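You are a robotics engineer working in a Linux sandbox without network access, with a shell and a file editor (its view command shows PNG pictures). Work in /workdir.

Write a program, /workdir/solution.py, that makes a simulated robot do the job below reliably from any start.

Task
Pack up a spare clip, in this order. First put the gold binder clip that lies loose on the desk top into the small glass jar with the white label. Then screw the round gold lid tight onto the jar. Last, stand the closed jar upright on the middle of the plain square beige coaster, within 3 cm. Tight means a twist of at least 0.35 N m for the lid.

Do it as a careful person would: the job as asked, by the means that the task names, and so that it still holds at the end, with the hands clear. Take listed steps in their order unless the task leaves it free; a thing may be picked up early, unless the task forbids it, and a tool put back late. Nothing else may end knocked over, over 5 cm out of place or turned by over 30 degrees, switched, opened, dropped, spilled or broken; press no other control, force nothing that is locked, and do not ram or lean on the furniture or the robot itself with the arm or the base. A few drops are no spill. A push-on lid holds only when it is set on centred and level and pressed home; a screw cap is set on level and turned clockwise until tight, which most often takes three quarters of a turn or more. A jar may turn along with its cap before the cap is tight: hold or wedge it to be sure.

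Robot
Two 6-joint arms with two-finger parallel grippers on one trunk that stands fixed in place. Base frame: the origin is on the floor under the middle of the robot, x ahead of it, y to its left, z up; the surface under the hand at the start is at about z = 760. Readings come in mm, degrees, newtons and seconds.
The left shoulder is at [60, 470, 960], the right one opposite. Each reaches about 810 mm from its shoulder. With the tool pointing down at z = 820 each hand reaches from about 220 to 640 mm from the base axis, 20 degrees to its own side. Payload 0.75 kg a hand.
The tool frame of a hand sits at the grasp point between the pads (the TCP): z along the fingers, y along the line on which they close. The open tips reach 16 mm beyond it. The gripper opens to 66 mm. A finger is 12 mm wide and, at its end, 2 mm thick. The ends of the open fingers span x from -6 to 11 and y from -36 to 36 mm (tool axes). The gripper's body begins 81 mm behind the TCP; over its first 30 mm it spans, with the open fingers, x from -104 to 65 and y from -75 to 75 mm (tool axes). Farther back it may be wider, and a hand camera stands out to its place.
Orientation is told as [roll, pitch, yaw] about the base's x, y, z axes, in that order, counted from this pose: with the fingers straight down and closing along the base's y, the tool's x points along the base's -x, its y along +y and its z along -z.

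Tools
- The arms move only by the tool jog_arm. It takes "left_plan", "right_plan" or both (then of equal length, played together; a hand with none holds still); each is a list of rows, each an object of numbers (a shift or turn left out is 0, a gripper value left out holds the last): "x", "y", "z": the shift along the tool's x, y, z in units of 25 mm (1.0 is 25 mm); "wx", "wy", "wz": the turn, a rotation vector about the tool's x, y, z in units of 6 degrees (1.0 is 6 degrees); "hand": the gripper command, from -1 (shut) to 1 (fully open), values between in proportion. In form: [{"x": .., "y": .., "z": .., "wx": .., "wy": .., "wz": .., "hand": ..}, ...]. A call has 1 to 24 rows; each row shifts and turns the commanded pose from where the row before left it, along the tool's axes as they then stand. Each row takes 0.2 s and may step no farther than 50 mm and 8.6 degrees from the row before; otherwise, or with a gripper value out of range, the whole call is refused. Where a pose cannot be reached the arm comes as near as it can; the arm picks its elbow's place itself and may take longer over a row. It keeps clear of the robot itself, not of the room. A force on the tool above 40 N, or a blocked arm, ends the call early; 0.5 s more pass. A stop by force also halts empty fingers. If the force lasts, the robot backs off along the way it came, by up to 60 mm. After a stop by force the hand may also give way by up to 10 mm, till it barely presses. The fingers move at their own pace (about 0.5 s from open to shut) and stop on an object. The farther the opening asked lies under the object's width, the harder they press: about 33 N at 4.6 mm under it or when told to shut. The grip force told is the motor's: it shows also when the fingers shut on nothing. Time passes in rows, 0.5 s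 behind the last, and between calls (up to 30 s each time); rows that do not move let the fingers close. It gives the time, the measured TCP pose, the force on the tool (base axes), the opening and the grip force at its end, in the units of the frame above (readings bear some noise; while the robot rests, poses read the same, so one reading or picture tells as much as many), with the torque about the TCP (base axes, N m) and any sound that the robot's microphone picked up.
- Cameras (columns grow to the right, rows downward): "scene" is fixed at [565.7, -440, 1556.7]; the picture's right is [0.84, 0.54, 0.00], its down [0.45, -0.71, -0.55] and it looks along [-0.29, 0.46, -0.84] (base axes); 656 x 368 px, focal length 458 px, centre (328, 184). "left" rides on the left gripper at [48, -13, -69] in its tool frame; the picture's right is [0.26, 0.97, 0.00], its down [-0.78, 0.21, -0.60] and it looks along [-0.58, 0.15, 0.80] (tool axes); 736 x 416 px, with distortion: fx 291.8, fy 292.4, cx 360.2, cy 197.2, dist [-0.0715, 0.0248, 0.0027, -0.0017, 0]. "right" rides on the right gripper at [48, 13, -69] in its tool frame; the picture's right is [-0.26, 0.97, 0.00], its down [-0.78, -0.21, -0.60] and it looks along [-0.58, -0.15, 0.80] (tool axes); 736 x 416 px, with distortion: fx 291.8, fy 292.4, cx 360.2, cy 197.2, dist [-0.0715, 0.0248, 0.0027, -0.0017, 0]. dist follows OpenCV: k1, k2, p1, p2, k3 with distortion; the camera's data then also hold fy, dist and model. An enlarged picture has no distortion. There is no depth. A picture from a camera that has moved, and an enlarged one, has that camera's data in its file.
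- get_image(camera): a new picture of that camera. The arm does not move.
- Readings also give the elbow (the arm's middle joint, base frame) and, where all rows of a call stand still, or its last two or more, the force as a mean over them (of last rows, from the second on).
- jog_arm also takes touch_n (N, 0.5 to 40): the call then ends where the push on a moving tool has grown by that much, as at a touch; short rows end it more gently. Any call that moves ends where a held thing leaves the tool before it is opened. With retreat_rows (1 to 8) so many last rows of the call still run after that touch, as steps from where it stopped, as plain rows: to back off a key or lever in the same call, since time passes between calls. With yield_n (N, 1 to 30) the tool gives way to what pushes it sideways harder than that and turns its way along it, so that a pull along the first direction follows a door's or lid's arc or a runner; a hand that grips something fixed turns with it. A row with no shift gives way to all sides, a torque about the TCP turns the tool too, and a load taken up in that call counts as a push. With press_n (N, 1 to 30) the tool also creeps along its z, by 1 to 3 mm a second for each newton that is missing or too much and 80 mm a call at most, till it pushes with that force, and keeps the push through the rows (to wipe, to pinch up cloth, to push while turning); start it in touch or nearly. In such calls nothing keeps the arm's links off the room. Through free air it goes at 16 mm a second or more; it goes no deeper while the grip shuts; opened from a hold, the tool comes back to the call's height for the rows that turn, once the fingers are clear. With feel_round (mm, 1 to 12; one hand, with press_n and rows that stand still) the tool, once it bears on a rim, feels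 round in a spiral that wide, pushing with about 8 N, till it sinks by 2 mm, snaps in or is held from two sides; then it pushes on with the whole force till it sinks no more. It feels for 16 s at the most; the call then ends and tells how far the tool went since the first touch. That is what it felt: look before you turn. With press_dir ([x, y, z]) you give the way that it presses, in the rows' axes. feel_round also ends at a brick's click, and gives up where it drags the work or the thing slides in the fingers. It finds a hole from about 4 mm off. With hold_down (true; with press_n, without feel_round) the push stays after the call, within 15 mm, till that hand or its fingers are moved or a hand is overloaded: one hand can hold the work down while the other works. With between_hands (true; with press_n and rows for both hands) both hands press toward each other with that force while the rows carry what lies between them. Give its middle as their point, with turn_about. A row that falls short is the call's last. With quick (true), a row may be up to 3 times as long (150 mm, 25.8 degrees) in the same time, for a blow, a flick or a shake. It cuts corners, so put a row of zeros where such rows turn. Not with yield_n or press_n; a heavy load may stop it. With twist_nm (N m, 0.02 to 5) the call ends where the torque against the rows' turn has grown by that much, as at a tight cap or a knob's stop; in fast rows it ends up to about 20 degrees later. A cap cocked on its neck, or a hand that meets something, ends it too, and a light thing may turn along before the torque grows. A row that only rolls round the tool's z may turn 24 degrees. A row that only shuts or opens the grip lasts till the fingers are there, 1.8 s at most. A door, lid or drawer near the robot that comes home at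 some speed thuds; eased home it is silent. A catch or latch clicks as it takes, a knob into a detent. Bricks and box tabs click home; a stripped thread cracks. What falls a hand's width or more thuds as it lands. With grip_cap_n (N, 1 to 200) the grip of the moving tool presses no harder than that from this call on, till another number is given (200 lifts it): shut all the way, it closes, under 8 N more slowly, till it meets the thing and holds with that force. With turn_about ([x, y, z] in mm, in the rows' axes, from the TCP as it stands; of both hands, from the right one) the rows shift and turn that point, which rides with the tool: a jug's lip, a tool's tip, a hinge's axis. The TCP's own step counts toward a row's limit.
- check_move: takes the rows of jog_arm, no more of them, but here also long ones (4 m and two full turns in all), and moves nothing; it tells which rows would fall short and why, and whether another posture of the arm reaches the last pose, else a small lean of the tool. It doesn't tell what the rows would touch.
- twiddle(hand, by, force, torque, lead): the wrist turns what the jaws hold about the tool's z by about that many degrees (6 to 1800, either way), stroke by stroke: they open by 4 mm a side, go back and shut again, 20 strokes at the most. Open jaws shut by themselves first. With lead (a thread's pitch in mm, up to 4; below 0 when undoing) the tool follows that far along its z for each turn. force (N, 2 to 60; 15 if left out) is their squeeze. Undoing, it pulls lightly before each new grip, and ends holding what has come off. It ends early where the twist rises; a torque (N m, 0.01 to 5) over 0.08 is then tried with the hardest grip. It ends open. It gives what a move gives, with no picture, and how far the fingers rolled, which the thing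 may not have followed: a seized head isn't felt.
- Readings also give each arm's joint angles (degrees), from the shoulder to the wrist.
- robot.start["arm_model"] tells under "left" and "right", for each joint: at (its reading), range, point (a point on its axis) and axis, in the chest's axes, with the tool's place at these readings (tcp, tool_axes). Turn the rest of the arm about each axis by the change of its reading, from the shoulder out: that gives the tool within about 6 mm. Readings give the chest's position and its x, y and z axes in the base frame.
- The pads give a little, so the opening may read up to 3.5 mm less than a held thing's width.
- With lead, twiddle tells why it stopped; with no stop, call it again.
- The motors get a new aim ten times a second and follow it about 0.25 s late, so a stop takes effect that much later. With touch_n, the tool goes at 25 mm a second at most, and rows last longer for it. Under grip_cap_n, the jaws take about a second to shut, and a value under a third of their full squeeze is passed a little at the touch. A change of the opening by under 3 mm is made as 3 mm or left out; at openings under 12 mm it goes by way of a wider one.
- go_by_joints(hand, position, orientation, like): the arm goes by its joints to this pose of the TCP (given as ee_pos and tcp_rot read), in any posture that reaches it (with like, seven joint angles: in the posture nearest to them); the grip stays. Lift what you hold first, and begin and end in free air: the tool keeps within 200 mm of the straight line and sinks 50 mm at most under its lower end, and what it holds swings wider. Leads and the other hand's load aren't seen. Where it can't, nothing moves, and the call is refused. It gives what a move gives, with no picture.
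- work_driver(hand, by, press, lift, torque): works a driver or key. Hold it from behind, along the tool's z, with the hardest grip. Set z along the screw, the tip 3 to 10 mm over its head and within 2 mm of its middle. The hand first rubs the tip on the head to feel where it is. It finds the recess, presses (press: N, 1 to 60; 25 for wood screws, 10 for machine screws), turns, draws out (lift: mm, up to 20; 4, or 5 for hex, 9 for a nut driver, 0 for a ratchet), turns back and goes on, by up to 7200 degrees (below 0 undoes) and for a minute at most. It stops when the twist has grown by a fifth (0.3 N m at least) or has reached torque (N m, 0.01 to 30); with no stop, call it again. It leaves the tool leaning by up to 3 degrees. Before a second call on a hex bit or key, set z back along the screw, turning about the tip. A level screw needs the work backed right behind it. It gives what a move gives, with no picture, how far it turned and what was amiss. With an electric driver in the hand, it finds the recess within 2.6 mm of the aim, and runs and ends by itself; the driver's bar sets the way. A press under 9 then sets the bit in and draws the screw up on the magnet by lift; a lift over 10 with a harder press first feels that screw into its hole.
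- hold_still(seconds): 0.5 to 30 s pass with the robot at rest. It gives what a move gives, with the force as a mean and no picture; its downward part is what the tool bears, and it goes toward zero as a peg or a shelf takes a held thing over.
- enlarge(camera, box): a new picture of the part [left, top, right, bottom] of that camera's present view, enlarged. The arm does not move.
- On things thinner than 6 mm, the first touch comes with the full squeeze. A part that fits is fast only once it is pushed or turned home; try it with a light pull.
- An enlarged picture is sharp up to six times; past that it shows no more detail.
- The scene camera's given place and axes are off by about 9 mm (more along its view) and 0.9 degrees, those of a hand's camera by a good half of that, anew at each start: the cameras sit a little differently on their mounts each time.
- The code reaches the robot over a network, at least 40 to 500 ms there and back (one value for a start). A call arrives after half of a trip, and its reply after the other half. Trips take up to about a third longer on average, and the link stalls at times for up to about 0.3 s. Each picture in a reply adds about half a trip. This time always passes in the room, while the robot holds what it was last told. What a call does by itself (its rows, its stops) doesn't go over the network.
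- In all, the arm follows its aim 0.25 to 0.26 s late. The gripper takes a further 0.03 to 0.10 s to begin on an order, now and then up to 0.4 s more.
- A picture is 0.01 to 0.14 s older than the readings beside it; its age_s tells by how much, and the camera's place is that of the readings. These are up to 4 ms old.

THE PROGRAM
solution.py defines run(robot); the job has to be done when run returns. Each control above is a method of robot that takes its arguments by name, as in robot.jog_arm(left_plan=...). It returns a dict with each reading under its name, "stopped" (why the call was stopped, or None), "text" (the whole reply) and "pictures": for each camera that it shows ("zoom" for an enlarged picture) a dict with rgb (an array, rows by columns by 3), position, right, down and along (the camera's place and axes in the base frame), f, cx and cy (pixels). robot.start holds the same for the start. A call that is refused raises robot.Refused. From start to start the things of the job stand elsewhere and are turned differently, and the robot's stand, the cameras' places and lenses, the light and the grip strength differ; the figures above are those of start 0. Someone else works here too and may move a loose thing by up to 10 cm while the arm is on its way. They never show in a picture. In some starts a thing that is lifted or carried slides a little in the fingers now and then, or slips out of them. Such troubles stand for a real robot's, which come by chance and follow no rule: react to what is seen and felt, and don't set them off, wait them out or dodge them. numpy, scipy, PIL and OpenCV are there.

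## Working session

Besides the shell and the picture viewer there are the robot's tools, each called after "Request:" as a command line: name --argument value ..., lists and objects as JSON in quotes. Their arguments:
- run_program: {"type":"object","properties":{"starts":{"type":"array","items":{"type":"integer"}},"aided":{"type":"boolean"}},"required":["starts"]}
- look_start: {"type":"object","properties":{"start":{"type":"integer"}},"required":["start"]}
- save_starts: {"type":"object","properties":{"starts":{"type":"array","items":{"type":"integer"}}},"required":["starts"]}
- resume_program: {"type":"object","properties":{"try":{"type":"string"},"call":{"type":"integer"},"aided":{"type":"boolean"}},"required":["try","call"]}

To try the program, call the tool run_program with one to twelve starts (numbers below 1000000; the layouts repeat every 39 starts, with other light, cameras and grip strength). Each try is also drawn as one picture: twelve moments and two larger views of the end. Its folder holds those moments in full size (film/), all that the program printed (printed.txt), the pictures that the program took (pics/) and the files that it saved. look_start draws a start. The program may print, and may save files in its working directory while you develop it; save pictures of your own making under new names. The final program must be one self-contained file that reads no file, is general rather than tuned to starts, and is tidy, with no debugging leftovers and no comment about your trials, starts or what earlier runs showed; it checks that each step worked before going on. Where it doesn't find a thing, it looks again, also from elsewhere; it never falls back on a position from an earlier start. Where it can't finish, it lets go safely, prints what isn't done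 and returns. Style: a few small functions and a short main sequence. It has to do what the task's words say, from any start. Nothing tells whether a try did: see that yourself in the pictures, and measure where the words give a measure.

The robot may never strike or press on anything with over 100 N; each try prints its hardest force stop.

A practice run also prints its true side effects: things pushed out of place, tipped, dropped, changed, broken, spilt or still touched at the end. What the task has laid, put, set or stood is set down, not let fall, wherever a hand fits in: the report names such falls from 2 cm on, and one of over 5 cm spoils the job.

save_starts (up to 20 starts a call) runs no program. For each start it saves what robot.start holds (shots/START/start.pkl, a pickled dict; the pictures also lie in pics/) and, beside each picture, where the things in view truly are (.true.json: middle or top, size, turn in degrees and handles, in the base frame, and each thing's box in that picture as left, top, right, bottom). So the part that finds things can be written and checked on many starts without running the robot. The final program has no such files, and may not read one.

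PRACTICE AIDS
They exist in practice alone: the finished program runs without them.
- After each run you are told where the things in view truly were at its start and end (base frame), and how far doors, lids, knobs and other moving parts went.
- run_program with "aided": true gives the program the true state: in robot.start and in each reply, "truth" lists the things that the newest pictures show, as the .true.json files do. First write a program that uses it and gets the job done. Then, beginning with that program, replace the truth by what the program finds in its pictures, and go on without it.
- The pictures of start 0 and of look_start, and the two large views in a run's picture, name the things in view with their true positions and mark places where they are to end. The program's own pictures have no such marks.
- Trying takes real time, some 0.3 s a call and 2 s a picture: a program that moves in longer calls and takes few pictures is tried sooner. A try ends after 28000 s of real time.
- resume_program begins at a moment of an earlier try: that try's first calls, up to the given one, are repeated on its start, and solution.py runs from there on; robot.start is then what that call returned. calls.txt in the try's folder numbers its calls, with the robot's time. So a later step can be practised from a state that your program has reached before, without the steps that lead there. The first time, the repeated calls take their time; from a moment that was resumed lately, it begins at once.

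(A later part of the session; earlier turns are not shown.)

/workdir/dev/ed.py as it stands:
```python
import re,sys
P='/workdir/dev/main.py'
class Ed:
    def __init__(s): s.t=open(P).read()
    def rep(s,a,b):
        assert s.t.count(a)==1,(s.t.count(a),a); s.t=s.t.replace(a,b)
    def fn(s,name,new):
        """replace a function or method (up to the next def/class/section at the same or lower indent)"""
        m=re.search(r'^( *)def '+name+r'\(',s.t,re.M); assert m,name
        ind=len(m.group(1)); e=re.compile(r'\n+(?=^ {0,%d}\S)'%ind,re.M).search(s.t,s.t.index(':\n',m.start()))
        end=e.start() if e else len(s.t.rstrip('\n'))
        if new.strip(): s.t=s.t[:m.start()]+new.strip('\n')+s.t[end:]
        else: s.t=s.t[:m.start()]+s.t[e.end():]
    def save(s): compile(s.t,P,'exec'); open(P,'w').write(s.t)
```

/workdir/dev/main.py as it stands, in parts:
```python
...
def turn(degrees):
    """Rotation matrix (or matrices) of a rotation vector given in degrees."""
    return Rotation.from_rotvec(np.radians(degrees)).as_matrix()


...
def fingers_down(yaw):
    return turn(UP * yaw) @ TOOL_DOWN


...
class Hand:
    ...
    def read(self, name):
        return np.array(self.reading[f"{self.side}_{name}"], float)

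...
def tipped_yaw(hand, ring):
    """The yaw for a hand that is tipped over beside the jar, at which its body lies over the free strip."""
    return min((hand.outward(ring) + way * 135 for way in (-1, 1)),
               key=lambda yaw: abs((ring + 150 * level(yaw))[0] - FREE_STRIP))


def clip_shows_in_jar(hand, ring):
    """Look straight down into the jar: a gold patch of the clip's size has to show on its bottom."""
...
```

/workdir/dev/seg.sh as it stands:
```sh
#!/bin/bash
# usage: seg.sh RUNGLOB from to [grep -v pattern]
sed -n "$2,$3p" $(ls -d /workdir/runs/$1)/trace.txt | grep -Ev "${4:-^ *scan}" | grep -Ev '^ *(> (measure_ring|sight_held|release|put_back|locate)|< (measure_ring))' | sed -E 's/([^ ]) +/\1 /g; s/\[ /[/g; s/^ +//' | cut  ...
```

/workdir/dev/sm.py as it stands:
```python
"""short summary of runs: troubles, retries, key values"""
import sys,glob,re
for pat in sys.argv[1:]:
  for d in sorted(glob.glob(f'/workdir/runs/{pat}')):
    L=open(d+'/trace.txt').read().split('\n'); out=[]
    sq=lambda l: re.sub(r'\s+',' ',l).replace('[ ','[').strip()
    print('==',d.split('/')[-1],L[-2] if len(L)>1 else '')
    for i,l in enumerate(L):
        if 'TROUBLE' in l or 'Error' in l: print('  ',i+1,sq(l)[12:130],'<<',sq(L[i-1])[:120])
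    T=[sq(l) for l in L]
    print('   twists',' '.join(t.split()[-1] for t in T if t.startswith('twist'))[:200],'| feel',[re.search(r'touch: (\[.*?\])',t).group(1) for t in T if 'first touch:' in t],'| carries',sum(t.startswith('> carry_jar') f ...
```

Request:
run_program --starts '[17,21,24,25,26,27,28,29]' --aided true

```text
start 17: the program ran to its end; ended at 489 s after 263 calls; force stops 0; side effects: none; picture: runs/029_start17/film.png
truly, at the start (base frame, mm): binder clip middle [310.0, -54.0, 768.0], turned -126.0 degrees; bead jar top [416.0, -24.0, 764.0], turned 115.0 degrees; clip jar middle [416.0, -24.0, 804.0], turned 115.0 degrees; chipboard blank middle [410.0, -124.0, 762.0], turned -176.0 degrees; lid middle [470.0, 140.0, 767.0], turned -90.0 degrees; rubber stamp middle [540.0, 260.0, 792.0], turned -90.0 degrees; chipboard divider middle [615.0, 116.0, 761.0], turned -88.0 degrees; ink pad lid middle [540.0, 360.0, 776.0], turned -90.0 degrees; chipboard divider middle [615.0, 6.0, 761.0], turned -90.0 degrees; ink pad middle [540.0, 360.0, 768.0], turned -90.0 degrees; washi tape roll middle [550.0, -220.0, 767.0], turned -90.0 degrees; chipboard divider middle [615.0, -104.0, 761.0], turned -92.0 degrees
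truly, at the end (base frame, mm): binder clip middle [409.0, -123.0, 783.0], turned -6.0 degrees; bead jar top [408.0, -123.0, 768.0], turned 113.0 degrees; clip jar middle [408.0, -123.0, 808.0], turned 113.0 degrees; chipboard blank middle [410.0, -124.0, 762.0], turned -176.0 degrees; lid middle [408.0, -123.0, 848.0], turned -26.0 degrees; ink pad lid middle [540.0, 360.0, 776.0], turned -90.0 degrees; rubber stamp middle [540.0, 260.0, 792.0], turned -90.0 degrees; ink pad middle [540.0, 360.0, 768.0], turned -90.0 degrees; washi tape roll middle [550.0, -220.0, 767.0], turned -90.0 degrees; ink pad lid middle [540.0, 470.0, 776.0], turned -90.0 degrees; ink pad middle [540.0, 470.0, 768.0], turned -90.0 degrees; ink blending tool middle [540.0, 560.0, 795.0], turned -90.0 degrees; paint brush middle [280.0, 700.0, 764.0], turned -90.0 degrees; sponge middle [495.0, 645.0, 776.0]
truly, parts that move: stapler arm turns from 0 (shut) to 9 (open) degrees: -0 at the start, -0 to -0 on the way, -0 at the end
Done.

start 21: the program ran to its end; ended at 398 s after 258 calls; force stops 0; side effects: none; picture: runs/029_start21/film.png
truly, at the start (base frame, mm): binder clip middle [321.0, -83.0, 768.0], turned -102.0 degrees; clip jar middle [481.0, 36.0, 804.0], turned -125.0 degrees; chipboard blank middle [478.0, -128.0, 762.0], turned 0.0 degrees; lid middle [470.0, 140.0, 767.0], turned -90.0 degrees; rubber stamp middle [540.0, 260.0, 792.0], turned -90.0 degrees; ink pad lid middle [540.0, 360.0, 776.0], turned -90.0 degrees; washi tape roll middle [550.0, -220.0, 767.0], turned -90.0 degrees; ink pad middle [540.0, 360.0, 768.0], turned -90.0 degrees; chipboard divider middle [615.0, 116.0, 761.0], turned -88.0 degrees; chipboard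 divider middle [615.0, -104.0, 761.0], turned -92.0 degrees; chipboard divider middle [615.0, 6.0, 761.0], turned -90.0 degrees; day planner pad middle [665.0, 300.0, 764.0], turned -90.0 degrees; ink pad lid middle [540.0, 470.0, 776.0], turned -90.0 degrees
truly, at the end (base frame, mm): binder clip middle [486.0, -139.0, 783.0], turned 94.0 degrees; bead jar top [482.0, -141.0, 768.0], turned -126.0 degrees; clip jar middle [482.0, -141.0, 808.0], turned -126.0 degrees; chipboard blank middle [478.0, -128.0, 762.0], turned 0.0 degrees; lid middle [482.0, -141.0, 848.0], turned -28.0 degrees; ink pad lid middle [540.0, 360.0, 776.0], turned -90.0 degrees; rubber stamp middle [540.0, 260.0, 792.0], turned -90.0 degrees; ink pad middle [540.0, 360.0, 768.0], turned -90.0 degrees; washi tape roll middle [550.0, -220.0, 767.0], turned -90.0 degrees; ink pad lid middle [540.0, 470.0, 776.0], turned -90.0 degrees
truly, parts that move: hutch drawer slides from 0 (shut) to 164 (open) mm: 0 at the start, 0 to 0 on the way, 0 at the end
Done.

start 24: the program ran to its end; ended at 545 s after 282 calls; force stops 0; side effects: none; picture: runs/029_start24/film.png
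truly, at the start (base frame, mm): binder clip middle [297.0, -89.0, 768.0], turned 34.0 degrees; bead jar top [350.0, -12.0, 764.0], turned 9.0 degrees; clip jar middle [350.0, -12.0, 804.0], turned 9.0 degrees; chipboard blank middle [455.0, -90.0, 762.0], turned 88.0 degrees; lid middle [470.0, 140.0, 767.0], turned -90.0 degrees; washi tape roll middle [550.0, -220.0, 767.0], turned -90.0 degrees; chipboard divider middle [615.0, -104.0, 761.0], turned -92.0 degrees; rubber stamp middle [540.0, 260.0, 792.0], turned -90.0 degrees; chipboard divider middle [615.0, 6.0, 761.0], turned -90.0 degrees; ink pad lid middle [540.0, 360.0, 776.0], turned -90.0 degrees; ink pad middle [540.0, 360.0, 768.0], turned -90.0 degrees; chipboard divider middle [615.0, 116.0, 761.0], turned -88.0 degrees
truly, at the end (base frame, mm): binder clip middle [447.0, -87.0, 776.0], turned 126.0 degrees; bead jar top [450.0, -87.0, 768.0], turned 1.0 degrees; clip jar middle [450.0, -87.0, 808.0], turned 1.0 degrees; chipboard blank middle [455.0, -90.0, 762.0], turned 88.0 degrees; lid middle [450.0, -87.0, 848.0], turned -29.0 degrees; ink pad lid middle [540.0, 360.0, 776.0], turned -90.0 degrees; ink pad middle [540.0, 360.0, 768.0], turned -90.0 degrees; rubber stamp middle [540.0, 260.0, 792.0], turned -90.0 degrees; ink pad lid middle [540.0, 470.0, 776.0], turned -90.0 degrees; ink pad middle [540.0, 470.0, 768.0], turned -90.0 degrees; washi tape roll middle [550.0, -220.0, 767.0], turned -90.0 degrees; ink blending tool middle [540.0, 560.0, 795.0], turned -90.0 degrees; paint brush middle [280.0, 700.0, 764.0], turned -90.0 degrees; sponge middle [495.0, 645.0, 776.0]
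truly, parts that move: hutch drawer slides from 0 (shut) to 164 (open) mm: 0 at the start, 0 to 0 on the way, 0 at the end
Retreating: the jar is not where it was
Retreating: the left arm cannot reach [445.  -3. 928.]
Done.

start 25: the program ran to its end; ended at 546 s after 282 calls; force stops 0; side effects: none; picture: runs/029_start25/film.png
truly, at the start (base frame, mm): binder clip middle [374.0, -70.0, 768.0], turned -146.0 degrees; bead jar top [458.0, -42.0, 764.0], turned -151.0 degrees; clip jar middle [458.0, -42.0, 804.0], turned -151.0 degrees; chipboard blank middle [453.0, -158.0, 762.0], turned -95.0 degrees; lid middle [520.0, 190.0, 767.0], turned -90.0 degrees
truly, at the end (base frame, mm): binder clip middle [451.0, -165.0, 776.0], turned -49.0 degrees; bead jar top [455.0, -163.0, 768.0], turned -145.0 degrees; clip jar middle [455.0, -163.0, 808.0], turned -145.0 degrees; chipboard blank middle [453.0, -158.0, 762.0], turned -95.0 degrees; lid middle [455.0, -163.0, 848.0], turned -31.0 degrees; rubber stamp middle [590.0, 310.0, 792.0], turned -90.0 degrees; ink pad lid middle [590.0, 410.0, 776.0], turned -90.0 degrees; ink pad middle [590.0, 410.0, 768.0], turned -90.0 degrees; ink pad lid middle [590.0, 520.0, 776.0], turned -90.0 degrees; ink pad middle [590.0, 520.0, 768.0], turned -90.0 degrees; washi tape roll middle [600.0, -170.0, 767.0], turned -90.0 degrees
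truly, parts that move: hutch drawer slides from 0 (shut) to 164 (open) mm: 0 at the start, 0 to 0 on the way, 0 at the end; embosser button slides from 0 (shut) to 7 (open) mm: -0 at the start, -0 to -0 on the way, -0 at the end
Retreating: the right arm was stopped: stopped in row 10 (right hand): the held thing left the tool; the commanded pose is now the measured one
Done.

start 26: the program ran to its end; ended at 417 s after 268 calls; force stops 0; side effects: none; picture: runs/029_start26/film.png
truly, at the start (base frame, mm): binder clip middle [294.0, -45.0, 768.0], turned -56.0 degrees; bead jar top [415.0, -37.0, 764.0], turned -90.0 degrees; clip jar middle [415.0, -37.0, 804.0], turned -90.0 degrees; chipboard blank middle [345.0, -131.0, 762.0], turned 92.0 degrees; lid middle [470.0, 190.0, 767.0], turned -90.0 degrees; washi tape roll middle [550.0, -170.0, 767.0], turned -90.0 degrees; rubber stamp middle [540.0, 310.0, 792.0], turned -90.0 degrees; chipboard divider middle [615.0, 166.0, 761.0], turned -88.0 degrees; chipboard divider middle [615.0, -54.0, 761.0], turned -92.0 degrees; chipboard divider middle [615.0, 56.0, 761.0], turned -90.0 degrees; ink pad lid middle [540.0, 410.0, 776.0], turned -90.0 degrees; artificial succulent middle [695.0, -353.0, 827.0], turned -90.0 degrees; ink pad middle [540.0, 410.0, 768.0], turned -90.0 degrees
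truly, at the end (base frame, mm): binder clip middle [349.0, -138.0, 783.0], turned -91.0 degrees; bead jar top [351.0, -138.0, 768.0], turned -92.0 degrees; clip jar middle [351.0, -138.0, 808.0], turned -92.0 degrees; chipboard blank middle [345.0, -131.0, 762.0], turned 92.0 degrees; lid middle [351.0, -138.0, 848.0], turned -32.0 degrees; rubber stamp middle [540.0, 310.0, 792.0], turned -90.0 degrees; ink pad lid middle [540.0, 410.0, 776.0], turned -90.0 degrees; ink pad middle [540.0, 410.0, 768.0], turned -90.0 degrees; ink pad lid middle [540.0, 520.0, 776.0], turned -90.0 degrees; ink pad middle [540.0, 520.0, 768.0], turned -90.0 degrees; washi tape roll middle [550.0, -170.0, 767.0], turned -90.0 degrees; ink blending tool middle [540.0, 610.0, 795.0], turned -90.0 degrees
truly, parts that move: hutch drawer slides from 0 (shut) to 164 (open) mm: 0 at the start, 0 to 0 on the way, 0 at the end; stapler arm turns from 0 (shut) to 9 (open) degrees: -0 at the start, -0 to -0 on the way, -0 at the end
Done.

start 27: the program ran to its end; ended at 444 s after 272 calls; force stops 0; side effects: none; picture: runs/029_start27/film.png
truly, at the start (base frame, mm): binder clip middle [493.0, 25.0, 768.0], turned -83.0 degrees; bead jar top [470.0, -106.0, 764.0], turned -5.0 degrees; clip jar middle [470.0, -106.0, 804.0], turned -5.0 degrees; chipboard blank middle [358.0, -117.0, 762.0], turned 15.0 degrees; lid middle [470.0, 140.0, 767.0], turned -90.0 degrees; rubber stamp middle [540.0, 260.0, 792.0], turned -90.0 degrees; washi tape roll middle [550.0, -220.0, 767.0], turned -90.0 degrees
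truly, at the end (base frame, mm): binder clip middle [351.0, -113.0, 783.0], turned -2.0 degrees; bead jar top [360.0, -113.0, 768.0], turned -6.0 degrees; clip jar middle [360.0, -113.0, 808.0], turned -6.0 degrees; chipboard blank middle [358.0, -117.0, 762.0], turned 15.0 degrees; lid middle [360.0, -113.0, 848.0], turned -26.0 degrees; ink pad lid middle [540.0, 360.0, 776.0], turned -90.0 degrees; ink pad middle [540.0, 360.0, 768.0], turned -90.0 degrees; rubber stamp middle [540.0, 260.0, 792.0], turned -90.0 degrees; ink pad lid middle [540.0, 470.0, 776.0], turned -90.0 degrees; washi tape roll middle [550.0, -220.0, 767.0], turned -90.0 degrees; ink pad middle [540.0, 470.0, 768.0], turned -90.0 degrees; ink blending tool middle [540.0, 560.0, 795.0], turned -90.0 degrees; paint brush middle [280.0, 700.0, 764.0], turned -90.0 degrees; sponge middle [495.0, 645.0, 776.0]
truly, parts that move: hutch drawer slides from 0 (shut) to 164 (open) mm: 0 at the start, 0 to 0 on the way, 0 at the end
Retreating: the right arm was stopped: stopped in row 5 (right hand): the held thing left the tool; the commanded pose is now the measured one
Done.

start 28: the program ran to its end; ended at 587 s after 304 calls; force stops 0; side effects: none; picture: runs/029_start28/film.png
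truly, at the start (base frame, mm): binder clip middle [408.0, 8.0, 768.0], turned -149.0 degrees; bead jar top [469.0, 109.0, 764.0], turned -176.0 degrees; clip jar middle [469.0, 109.0, 804.0], turned -176.0 degrees; chipboard blank middle [389.0, -126.0, 762.0], turned 29.0 degrees; washi tape roll middle [550.0, -170.0, 767.0], turned -90.0 degrees; lid middle [470.0, 190.0, 767.0], turned -90.0 degrees; chipboard divider middle [615.0, -54.0, 761.0], turned -92.0 degrees; rubber stamp middle [540.0, 310.0, 792.0], turned -90.0 degrees; chipboard divider middle [615.0, 56.0, 761.0], turned -90.0 degrees
truly, at the end (base frame, mm): binder clip middle [396.0, -133.0, 776.0], turned -140.0 degrees; bead jar top [395.0, -133.0, 768.0], turned 178.0 degrees; clip jar middle [395.0, -133.0, 808.0], turned 178.0 degrees; chipboard blank middle [389.0, -126.0, 762.0], turned 29.0 degrees; lid middle [395.0, -133.0, 848.0], turned -27.0 degrees; rubber stamp middle [540.0, 310.0, 792.0], turned -90.0 degrees; ink pad lid middle [540.0, 410.0, 776.0], turned -90.0 degrees; ink pad middle [540.0, 410.0, 768.0], turned -90.0 degrees; ink pad lid middle [540.0, 520.0, 776.0], turned -90.0 degrees; ink pad middle [540.0, 520.0, 768.0], turned -90.0 degrees; washi tape roll middle [550.0, -170.0, 767.0], turned -90.0 degrees; ink blending tool middle [540.0, 610.0, 795.0], turned -90.0 degrees
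truly, parts that move: hutch drawer slides from 0 (shut) to 164 (open) mm: 0 at the start, 0 to 0 on the way, 0 at the end
Retreating: the left arm was stopped: stopped in row 5 (left hand): the held thing left the tool; the commanded pose is now the measured one
Retreating: the left arm was stopped: stopped in row 5 (left hand): the held thing left the tool; the commanded pose is now the measured one
Done.

start 29: the program ran to its end; ended at 423 s after 265 calls; force stops 0; side effects: none; picture: runs/029_start29/film.png
truly, at the start (base frame, mm): binder clip middle [486.0, -25.0, 768.0], turned -104.0 degrees; bead jar top [380.0, 121.0, 764.0], turned 175.0 degrees; clip jar middle [380.0, 121.0, 804.0], turned 175.0 degrees; chipboard blank middle [403.0, -108.0, 762.0], turned -114.0 degrees; lid middle [470.0, 190.0, 767.0], turned -90.0 degrees; rubber stamp middle [540.0, 310.0, 792.0], turned -90.0 degrees; chipboard divider middle [615.0, 166.0, 761.0], turned -88.0 degrees; ink pad lid middle [540.0, 410.0, 776.0], turned -90.0 degrees; ink pad middle [540.0, 410.0, 768.0], turned -90.0 degrees; chipboard divider middle [615.0, 56.0, 761.0], turned -90.0 degrees; day planner pad middle [665.0, 350.0, 764.0], turned -90.0 degrees; washi tape roll middle [550.0, -170.0, 767.0], turned -90.0 degrees; chipboard divider middle [615.0, -54.0, 761.0], turned -92.0 degrees; ink pad lid middle [540.0, 520.0, 776.0], turned -90.0 degrees; ink pad middle [540.0, 520.0, 768.0], turned -90.0 degrees
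truly, at the end (base frame, mm): binder clip middle [403.0, -107.0, 783.0], turned -168.0 degrees; bead jar top [402.0, -105.0, 768.0], turned 168.0 degrees; clip jar middle [402.0, -105.0, 808.0], turned 168.0 degrees; chipboard blank middle [403.0, -108.0, 762.0], turned -114.0 degrees; lid middle [402.0, -105.0, 848.0], turned -31.0 degrees; rubber stamp middle [540.0, 310.0, 792.0], turned -90.0 degrees; ink pad lid middle [540.0, 410.0, 776.0], turned -90.0 degrees; ink pad middle [540.0, 410.0, 768.0], turned -90.0 degrees; ink pad lid middle [540.0, 520.0, 776.0], turned -90.0 degrees; ink pad middle [540.0, 520.0, 768.0], turned -90.0 degrees; washi tape roll middle [550.0, -170.0, 767.0], turned -90.0 degrees; ink blending tool middle [540.0, 610.0, 795.0], turned -90.0 degrees
truly, parts that move: hutch drawer slides from 0 (shut) to 164 (open) mm: 0 at the start, 0 to 0 on the way, 0 at the end
Retreating: the left arm was stopped: stopped in row 7 (left hand): the held thing left the tool; the commanded pose is now the measured one
Done.
```

```bash
cd /workdir; cp dev/main.py dev/main_029.py; python dev/sm.py '029*' | cut -c1-230; cat > dev/t6.py <<'EOF'
import sys,glob,re,numpy as np
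np.set_printoptions(suppress=True,linewidth=200,precision=1)
num=lambda s:[float(x) for x in re.findall(r'-?\d+\.?\d*',s)]
for pat in sys.argv[1:]:
  for d in sorted(glob.glob(f'/workdir/runs/{pat}')):
    L=open(d+'/trace.txt').read().split('\n'); on=0; jar=clip=None; pr=None
    for l in L:
        if 'TRUE clip jar' in l: jar=np.array(num(l)[:3])
        if 'TRUE binder' in l: clip=np.array(num(l)[:3])
        if '> lower_clip' in l: on=1; pr=np.array(num(l)[:3]); print(d[-11:], 'hnd' if abs(num(l.split('R')[-2])[2])<90 else 'jaw', end=' ')
        if on and 'fit_ring' in l: r=np.array(num(l.split('[')[1])[:3]); print('|',(clip-jar).astype(int),r-pr,num(l)[-1],end=' '); pr=r
        if on and ('< lower_clip' in l or 'TROUBLE' in l): on=0; print('end',(clip-jar).astype(int))
EOF
python dev/t6.py '028*' '029*' | sed -E 's/ +/ /g; s/\[ /[/g'
```

```text
== 029_start17 real 950.18
   twists 0.13 0.09 0.19 0.46 0.52 0.54 0.59 | feel ['[3.5, -0.2, -4.9]'] | carries 2
== 029_start21 real 728.43
   twists 0.09 0.15 0.32 0.50 0.53 0.59 | feel [] | carries 2
== 029_start24 real 1044.55
   103 measure_ring the jar is not where it was << fit_ring v44 -> ([407.1 -0.7 840.9] n[3.3 3.2] 0.42)
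   254 clip_shows_in_jar the left arm cannot reach [445. -3. 928.] << #114 224.30 l 10 [441.2 10.6 945. ] [14.7 54.6 146.4] [-8.9 8.1 0.5] [-0.2, -0.19, 0.13] w 65.8 0.0
   twists 0.05 0.15 0.20 0.44 0.60 | feel [] | carries 3
== 029_start25 real 1060.16
   122 carry_jar the right arm was stopped: stopped in row 10 (right hand): the held thing left the tool; the commanded pose  << TRUE clip jar [399, 2, 804] -145 0
   twists 0.11 0.10 0.22 0.44 0.52 0.55 0.59 | feel [] | carries 3
== 029_start26 real 833.72
   twists 0.14 0.13 0.22 0.42 0.50 0.58 0.60 | feel ['[-1.0, 0.7, -8.4]'] | carries 3
== 029_start27 real 886.46
   500 carry_jar the right arm was stopped: stopped in row 5 (right hand): the held thing left the tool; the commanded pose i << TRUE lid [359, 35, 844] -26 0
   twists 0.09 0.05 0.24 0.40 0.60 | feel [] | carries 3
== 029_start28 real 1146.50
   285 carry_jar the left arm was stopped: stopped in row 5 (left hand): the held thing left the tool; the commanded pose is  << TRUE clip jar [347, 138, 804] -178 0
   330 carry_jar the left arm was stopped: stopped in row 5 (left hand): the held thing left the tool; the commanded pose is  << TRUE clip jar [351, 135, 804] 180 0
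   twists 0.08 0.07 0.25 0.50 0.57 | feel ['[-0.1, 0.0, -7.0]'] | carries 5
== 029_start29 real 836.42
   120 carry_jar the left arm was stopped: stopped in row 7 (left hand): the held thing left the tool; the commanded pose is  << TRUE clip jar [366, 82, 804] 172 0
   twists 0.08 0.14 0.27 0.48 0.57 0.60 | feel [] | carries 2
028_start10 jaw | [3 0 89] [0.4 -0.2 0. ] 0.69 | [4 2 66] [-1.1 -0.2 0.4] 0.31 end [2 1 55]
028_start12 jaw | [3 1 88] [0.6 0.3 -0.3] 0.68 | [1 1 63] [-0.3 -1.1 0.7] 0.4 end [1 2 57]
028_start14 hnd | [-2 -4 90] [-0.3 0.5 -0.2] 0.54 | [-1 0 66] [0.3 -0.5 0.3] 0.49 end [-1 0 54]
028_start15 hnd | [0 -2 92] [0.3 -0.1 0.1] 0.59 | [-1 -1 61] [-0.6 -0.2 -0.2] 0.37 end [-1 0 52]
028_start16 hnd | [2 1 91] [-0.6 -0.6 -0.1] 0.67 | [-2 -1 64] [0.8 0.5 0. ] 0.41 end [0 0 52]
028_start17 jaw | [-1 0 84] [0.1 0. 0. ] 0.75 | [-2 0 65] [-0.3 0.2 -0.2] 0.31 end [-1 0 57]
028_start18 hnd | [2 1 88] [0.7 -0.1 0. ] 0.73 | [3 2 64] [-1.2 0. 0.2] 0.56 end [0 1 53]
028_start20 jaw | [2 1 90] [-0.5 -0.5 -0.1] 0.67 | [0 -1 68] [0.7 0.1 -0.1] 0.41 end [-1 -1 53]
029_start17 jaw | [1 0 84] [0.2 0.2 -0.1] 0.74 | [3 0 65] [-0.3 -0.1 0.1] 0.32 end [2 0 56]
029_start21 jaw | [0 0 87] [0.2 0. 0.1] 0.69 | [-1 -1 67] [-0.3 0.7 0. ] 0.43 end [-2 -1 56]
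029_start24 hnd | [3 3 88] [-0.3 -0.2 0.1] 0.61 | [2 1 67] [-0.5 0.2 0. ] 0.45 end [3 0 58]
029_start25 hnd | [-1 1 88] [0.6 -0.1 -0.1] 0.71 | [1 -2 63] [-0.7 0.2 0.2] 0.45 end [0 0 54]
029_start26 hnd | [-2 -1 88] [0.1 0.2 0.1] 0.54 | [-3 0 68] [-0.4 0.1 -0.3] 0.45 end [-2 -1 57]
029_start27 jaw | [2 1 89] [0.8 -0.2 -0.1] 0.7 | [1 1 66] [-1.3 -0.3 0.5] 0.39 end [0 2 53]
029_start28 jaw | [1 -1 85] [0.1 0.3 -0.2] 0.66 | [1 0 63] [-0.4 0.1 0. ] 0.41 end [2 -1 53]
029_start29 jaw | [1 0 89] [0. 0. 0.] 0.68 | [1 -2 68] [0. 0.3 0.2] 0.42 end [1 -3 55]
```

```bash
cd /workdir && dev/seg.sh 029_start24 92 104 | cut -c1-150; echo ...; dev/seg.sh 029_start24 236 300 '^ *scan|TRUE|lean' | cut -c1-150
```

```text
> carry_jar R [350. 40. 760.]
#41 85.70 r 3 [323.3 -55.5 984.9] [0.4 -0.2 57.3] [13.1 22.5 3.5] [-0.27, 0.26, 0.03] w 66.0 0.1
< locate [348.7 -19.5 833.5]
> sight_ring R [348.7 -19.5 833.5] R[4.6 -8.2 58.8]
#43 88.40 r 5 [334. -43.7 916.3] [-0.2 -9.2 58.9] [8.9 15.6 0.9] [-0.36, 0.2, -0.05] w 66.0 0.1
TRUE clip jar [370, -7, 804] 7 0
TRUE clip jar [425, 7, 804] 1 0
fit_ring v44 -> ([407.1 -0.7 840.9] n[3.3 3.2] 0.42)
!!! TROUBLE measure_ring the jar is not where it was
> clear_hands <class '__main__.Refused'>
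...
#105 208.90 l 5 [433.6 23.9 874.9] [13.1 70.4 95.3] [1.1 0.7 4.7] [-0.11, 0.11, -0.37] w 23.8 32.7
> sight_mouth L [432.2 10.1 833.4] ..
fit_ring v106 -> ([431.7 10.3 833.4] n[0. 0.] 0.45)
< sight_mouth [431.7 10.3 833.4]
#107 211.20 l 3 [433.7 23.6 873.1] [14.3 70.4 96.7] [-3.7 1.8 5. ] [0.03, 0.0, -0.16] w 23.8 32.9
#108 213.20 l 5 [434.3 23. 865.6] [13.8 70.8 96.1] [-9.2 5.6 5.4] [0.35, -0.2, 0.2] w 23.8 33.1
< lower_clip [431.7 10.3 833.4]
#109 214.50 l 1 {hand:0.18} [434.3 23. 865.6] [13.8 70.8 96.1] [-12.6 6.2 5.3] [0.2, -0.13, 0.37] w 38.8 0.1
#110 216.40 l 5 [434.9 23.1 899.4] [14.1 70.7 96.3] [12.7 -9.1 -9.2] [0.07, -0.11, 0.31] w 38.8 0.0
#111 217.70 l 1 {hand:1.00} [434.8 23.3 899.5] [14. 70.6 96.2] [10. -7.8 -8.4] [0.04, -0.07, 0.28] w 65.8 0.0
> clip_shows_in_jar L [431.7 10.3 833.4]
#112 219.60 l 5 [435.4 23.1 968.2] [14.8 70.6 97. ] [-0.5 -0.9 -9.7] [0.03, -0.12, 0.45] w 65.8 0.0
#113 222.90 l 19 [438.3 11.5 941. ] [14.5 54.8 144.6] [1.3 -2.2 -3.9] [-0.06, 0.13, -0.15] w 65.8 0.0
#114 224.30 l 10 [441.2 10.6 945. ] [14.7 54.6 146.4] [-8.9 8.1 0.5] [-0.2, -0.19, 0.13] w 65.8 0.0
!!! TROUBLE clip_shows_in_jar the left arm cannot reach [445. -3. 928.]
> clear_hands <class '__main__.Refused'>
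#115 225.40 l 1 {hand:1.00} [441.4 10.4 945.3] [13.8 54.8 145.4] [-8.6 8.1 0.1] [-0.24, -0.21, 0.12] w 65.8 0.0
#116 228.80 l 0 {hand:left} [387.6 135.9 953.8] [-3.7 4.1 -45.6] [-14.4 13. -3.9] [-0.27, -0.24, 0.02] w 65.8 0.1
#117 232.10 l 12 [260.4 339.4 990.5] [-3.7 -1.4 -0.3] [9.1 -7.5 0. ] [-0.28, -0.27, 0.01] w 65.8 0.1
#118 233.20 r 1 {hand:1.00} [258.1 -341.1 995.3] [2.1 -1. 0.1] [0.4 1.2 -1.1] [-0.05, -0.02, 0.04] w 66.0 0.0
> put_clip_in_jar 
#119 237.10 l 15 [399.1 47.4 981.8] [-1.4 -5.3 -51.2] [-15.2 19.1 -7.7] [-0.34, -0.2, 0.05] w 65.8 0.1
< locate [426.7 8.5 833.5]
> clip_shows_in_jar L [426.7 8.5 833.5]
#121 239.50 l 0 {hand:left} [352.8 103.3 939.8] [-1.4 0.6 -51.3] [12.1 -16.1 1.7] [0.31, 0.19, 0.02] w 65.8 0.0
#122 245.20 l 24 [426.8 10.4 927.7] [9.5 39.3 -160.5] [5.9 -12.3 2.2] [0.21, 0.23, 0.33] w 65.8 0.0
#123 247.10 l 5 [438. -7.2 916.1] [-0.6 44.3 173.2] [9. -19.2 -1.9] [0.19, 0.19, 0.38] w 65.8 0.1
#124 248.60 l 3 [440.1 -5.3 896.9] [1.5 45.4 174. ] [0.6 -4. 5.8] [0.23, 0.15, 0.32] w 65.8 0.1
fit_ring v125 -> ([426.2 -0.9 831.2] n[-5.2 0.1] 0.94)
#126 251.80 l 4 [443.5 -8.7 930.2] [1.6 45.4 174.4] [0.4 0.6 -8.2] [-0.24, -0.16, -0.29] w 65.8 0.1
#127 253.20 l 3 [441. -12.5 928.5] [1.6 45.2 174.4] [-8.2 19.9 -0.9] [-0.27, -0.09, -0.29] w 65.8 0.0
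#128 255.00 l 4 [439.3 -15.5 891.9] [0.4 45.3 173.9] [1.2 -2.4 5.3] [0.2, 0.15, 0.3] w 65.8 0.1
fit_ring v129 -> ([425.8 -0.9 830.8] n[-6.3 1.4] 0.92)
< clip_shows_in_jar True
> close_jar 
#130 257.60 l 4 [440. -18. 929.5] [0.8 45. 174.5] [3.8 -7. -6.9] [-0.08, -0.04, -0.04] w 65.8 0.0
#131 259.90 l 0 {hand:left} [385. 129.7 939.6] [-3.6 5.6 -46.9] [15.3 -15.4 -0.3] [-0.18, -0.33, -0.01] w 65.8 0.0
#132 261.80 l 5 [440.1 163.1 949.9] [-2.2 -0.6 -38.7] [0.1 -1.2 -5.6] [0.17, 0.35, -0.04] w 65.8 0.1
< locate [477.3 143.6 771. ]
> make_room {L:555 R:660} (([452.8 -97.8 764. ] 95) ([477.3 143.6 771. ] 105))
#134 265.00 l 8 [394.1 49.7 989.2] [-1.6 -5.6 -51.4] [-15.8 19.7 -7.9] [-0.42, -0.16, -0.03] w 65.8 0.0
< locate [426.7 8.5 833.5]
> carry_jar L [350. 40. 760.]
#136 267.10 l 3 [392.9 51. 981.9] [-1.6 -4.6 -51.4] [3.2 -4.2 5.9] [0.12, 0.22, -0.04] w 65.8 0.0
< locate [426.7 9.5 833.5]
> sight_ring L [426.7 9.5 833.5] R[-4.7 -9.3 -53.5]
#138 269.70 l 5 [405.2 37.8 913.1] [-1.5 -12.1 -53.5] [14.8 -19.9 0.8] [0.36, 0.17, -0.01] w 65.8 0.2
fit_ring v139 -> ([424.9 8.2 835.3] n[1.3 -1.7] 0.72)
```

```bash
cd /workdir && cat > dev/e.py <<'EOF'
from ed import Ed
e=Ed()
e.rep("def clip_shows_in_jar(hand, ring):","def clip_shows_in_jar(hand, ring, yaw=None):")
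e.rep("fingers_down(tipped_yaw(hand, ring)) @ turn([0, 50, 0])","fingers_down(tipped_yaw(hand, ring) if yaw is None else yaw) @ turn([0, 50, 0])")
e.rep("clip_shows_in_jar(hand, ring), ","clip_shows_in_jar(hand, ring, yaw), ")
e.save()
EOF
cd dev && python e.py
```

```text
(no output)
```

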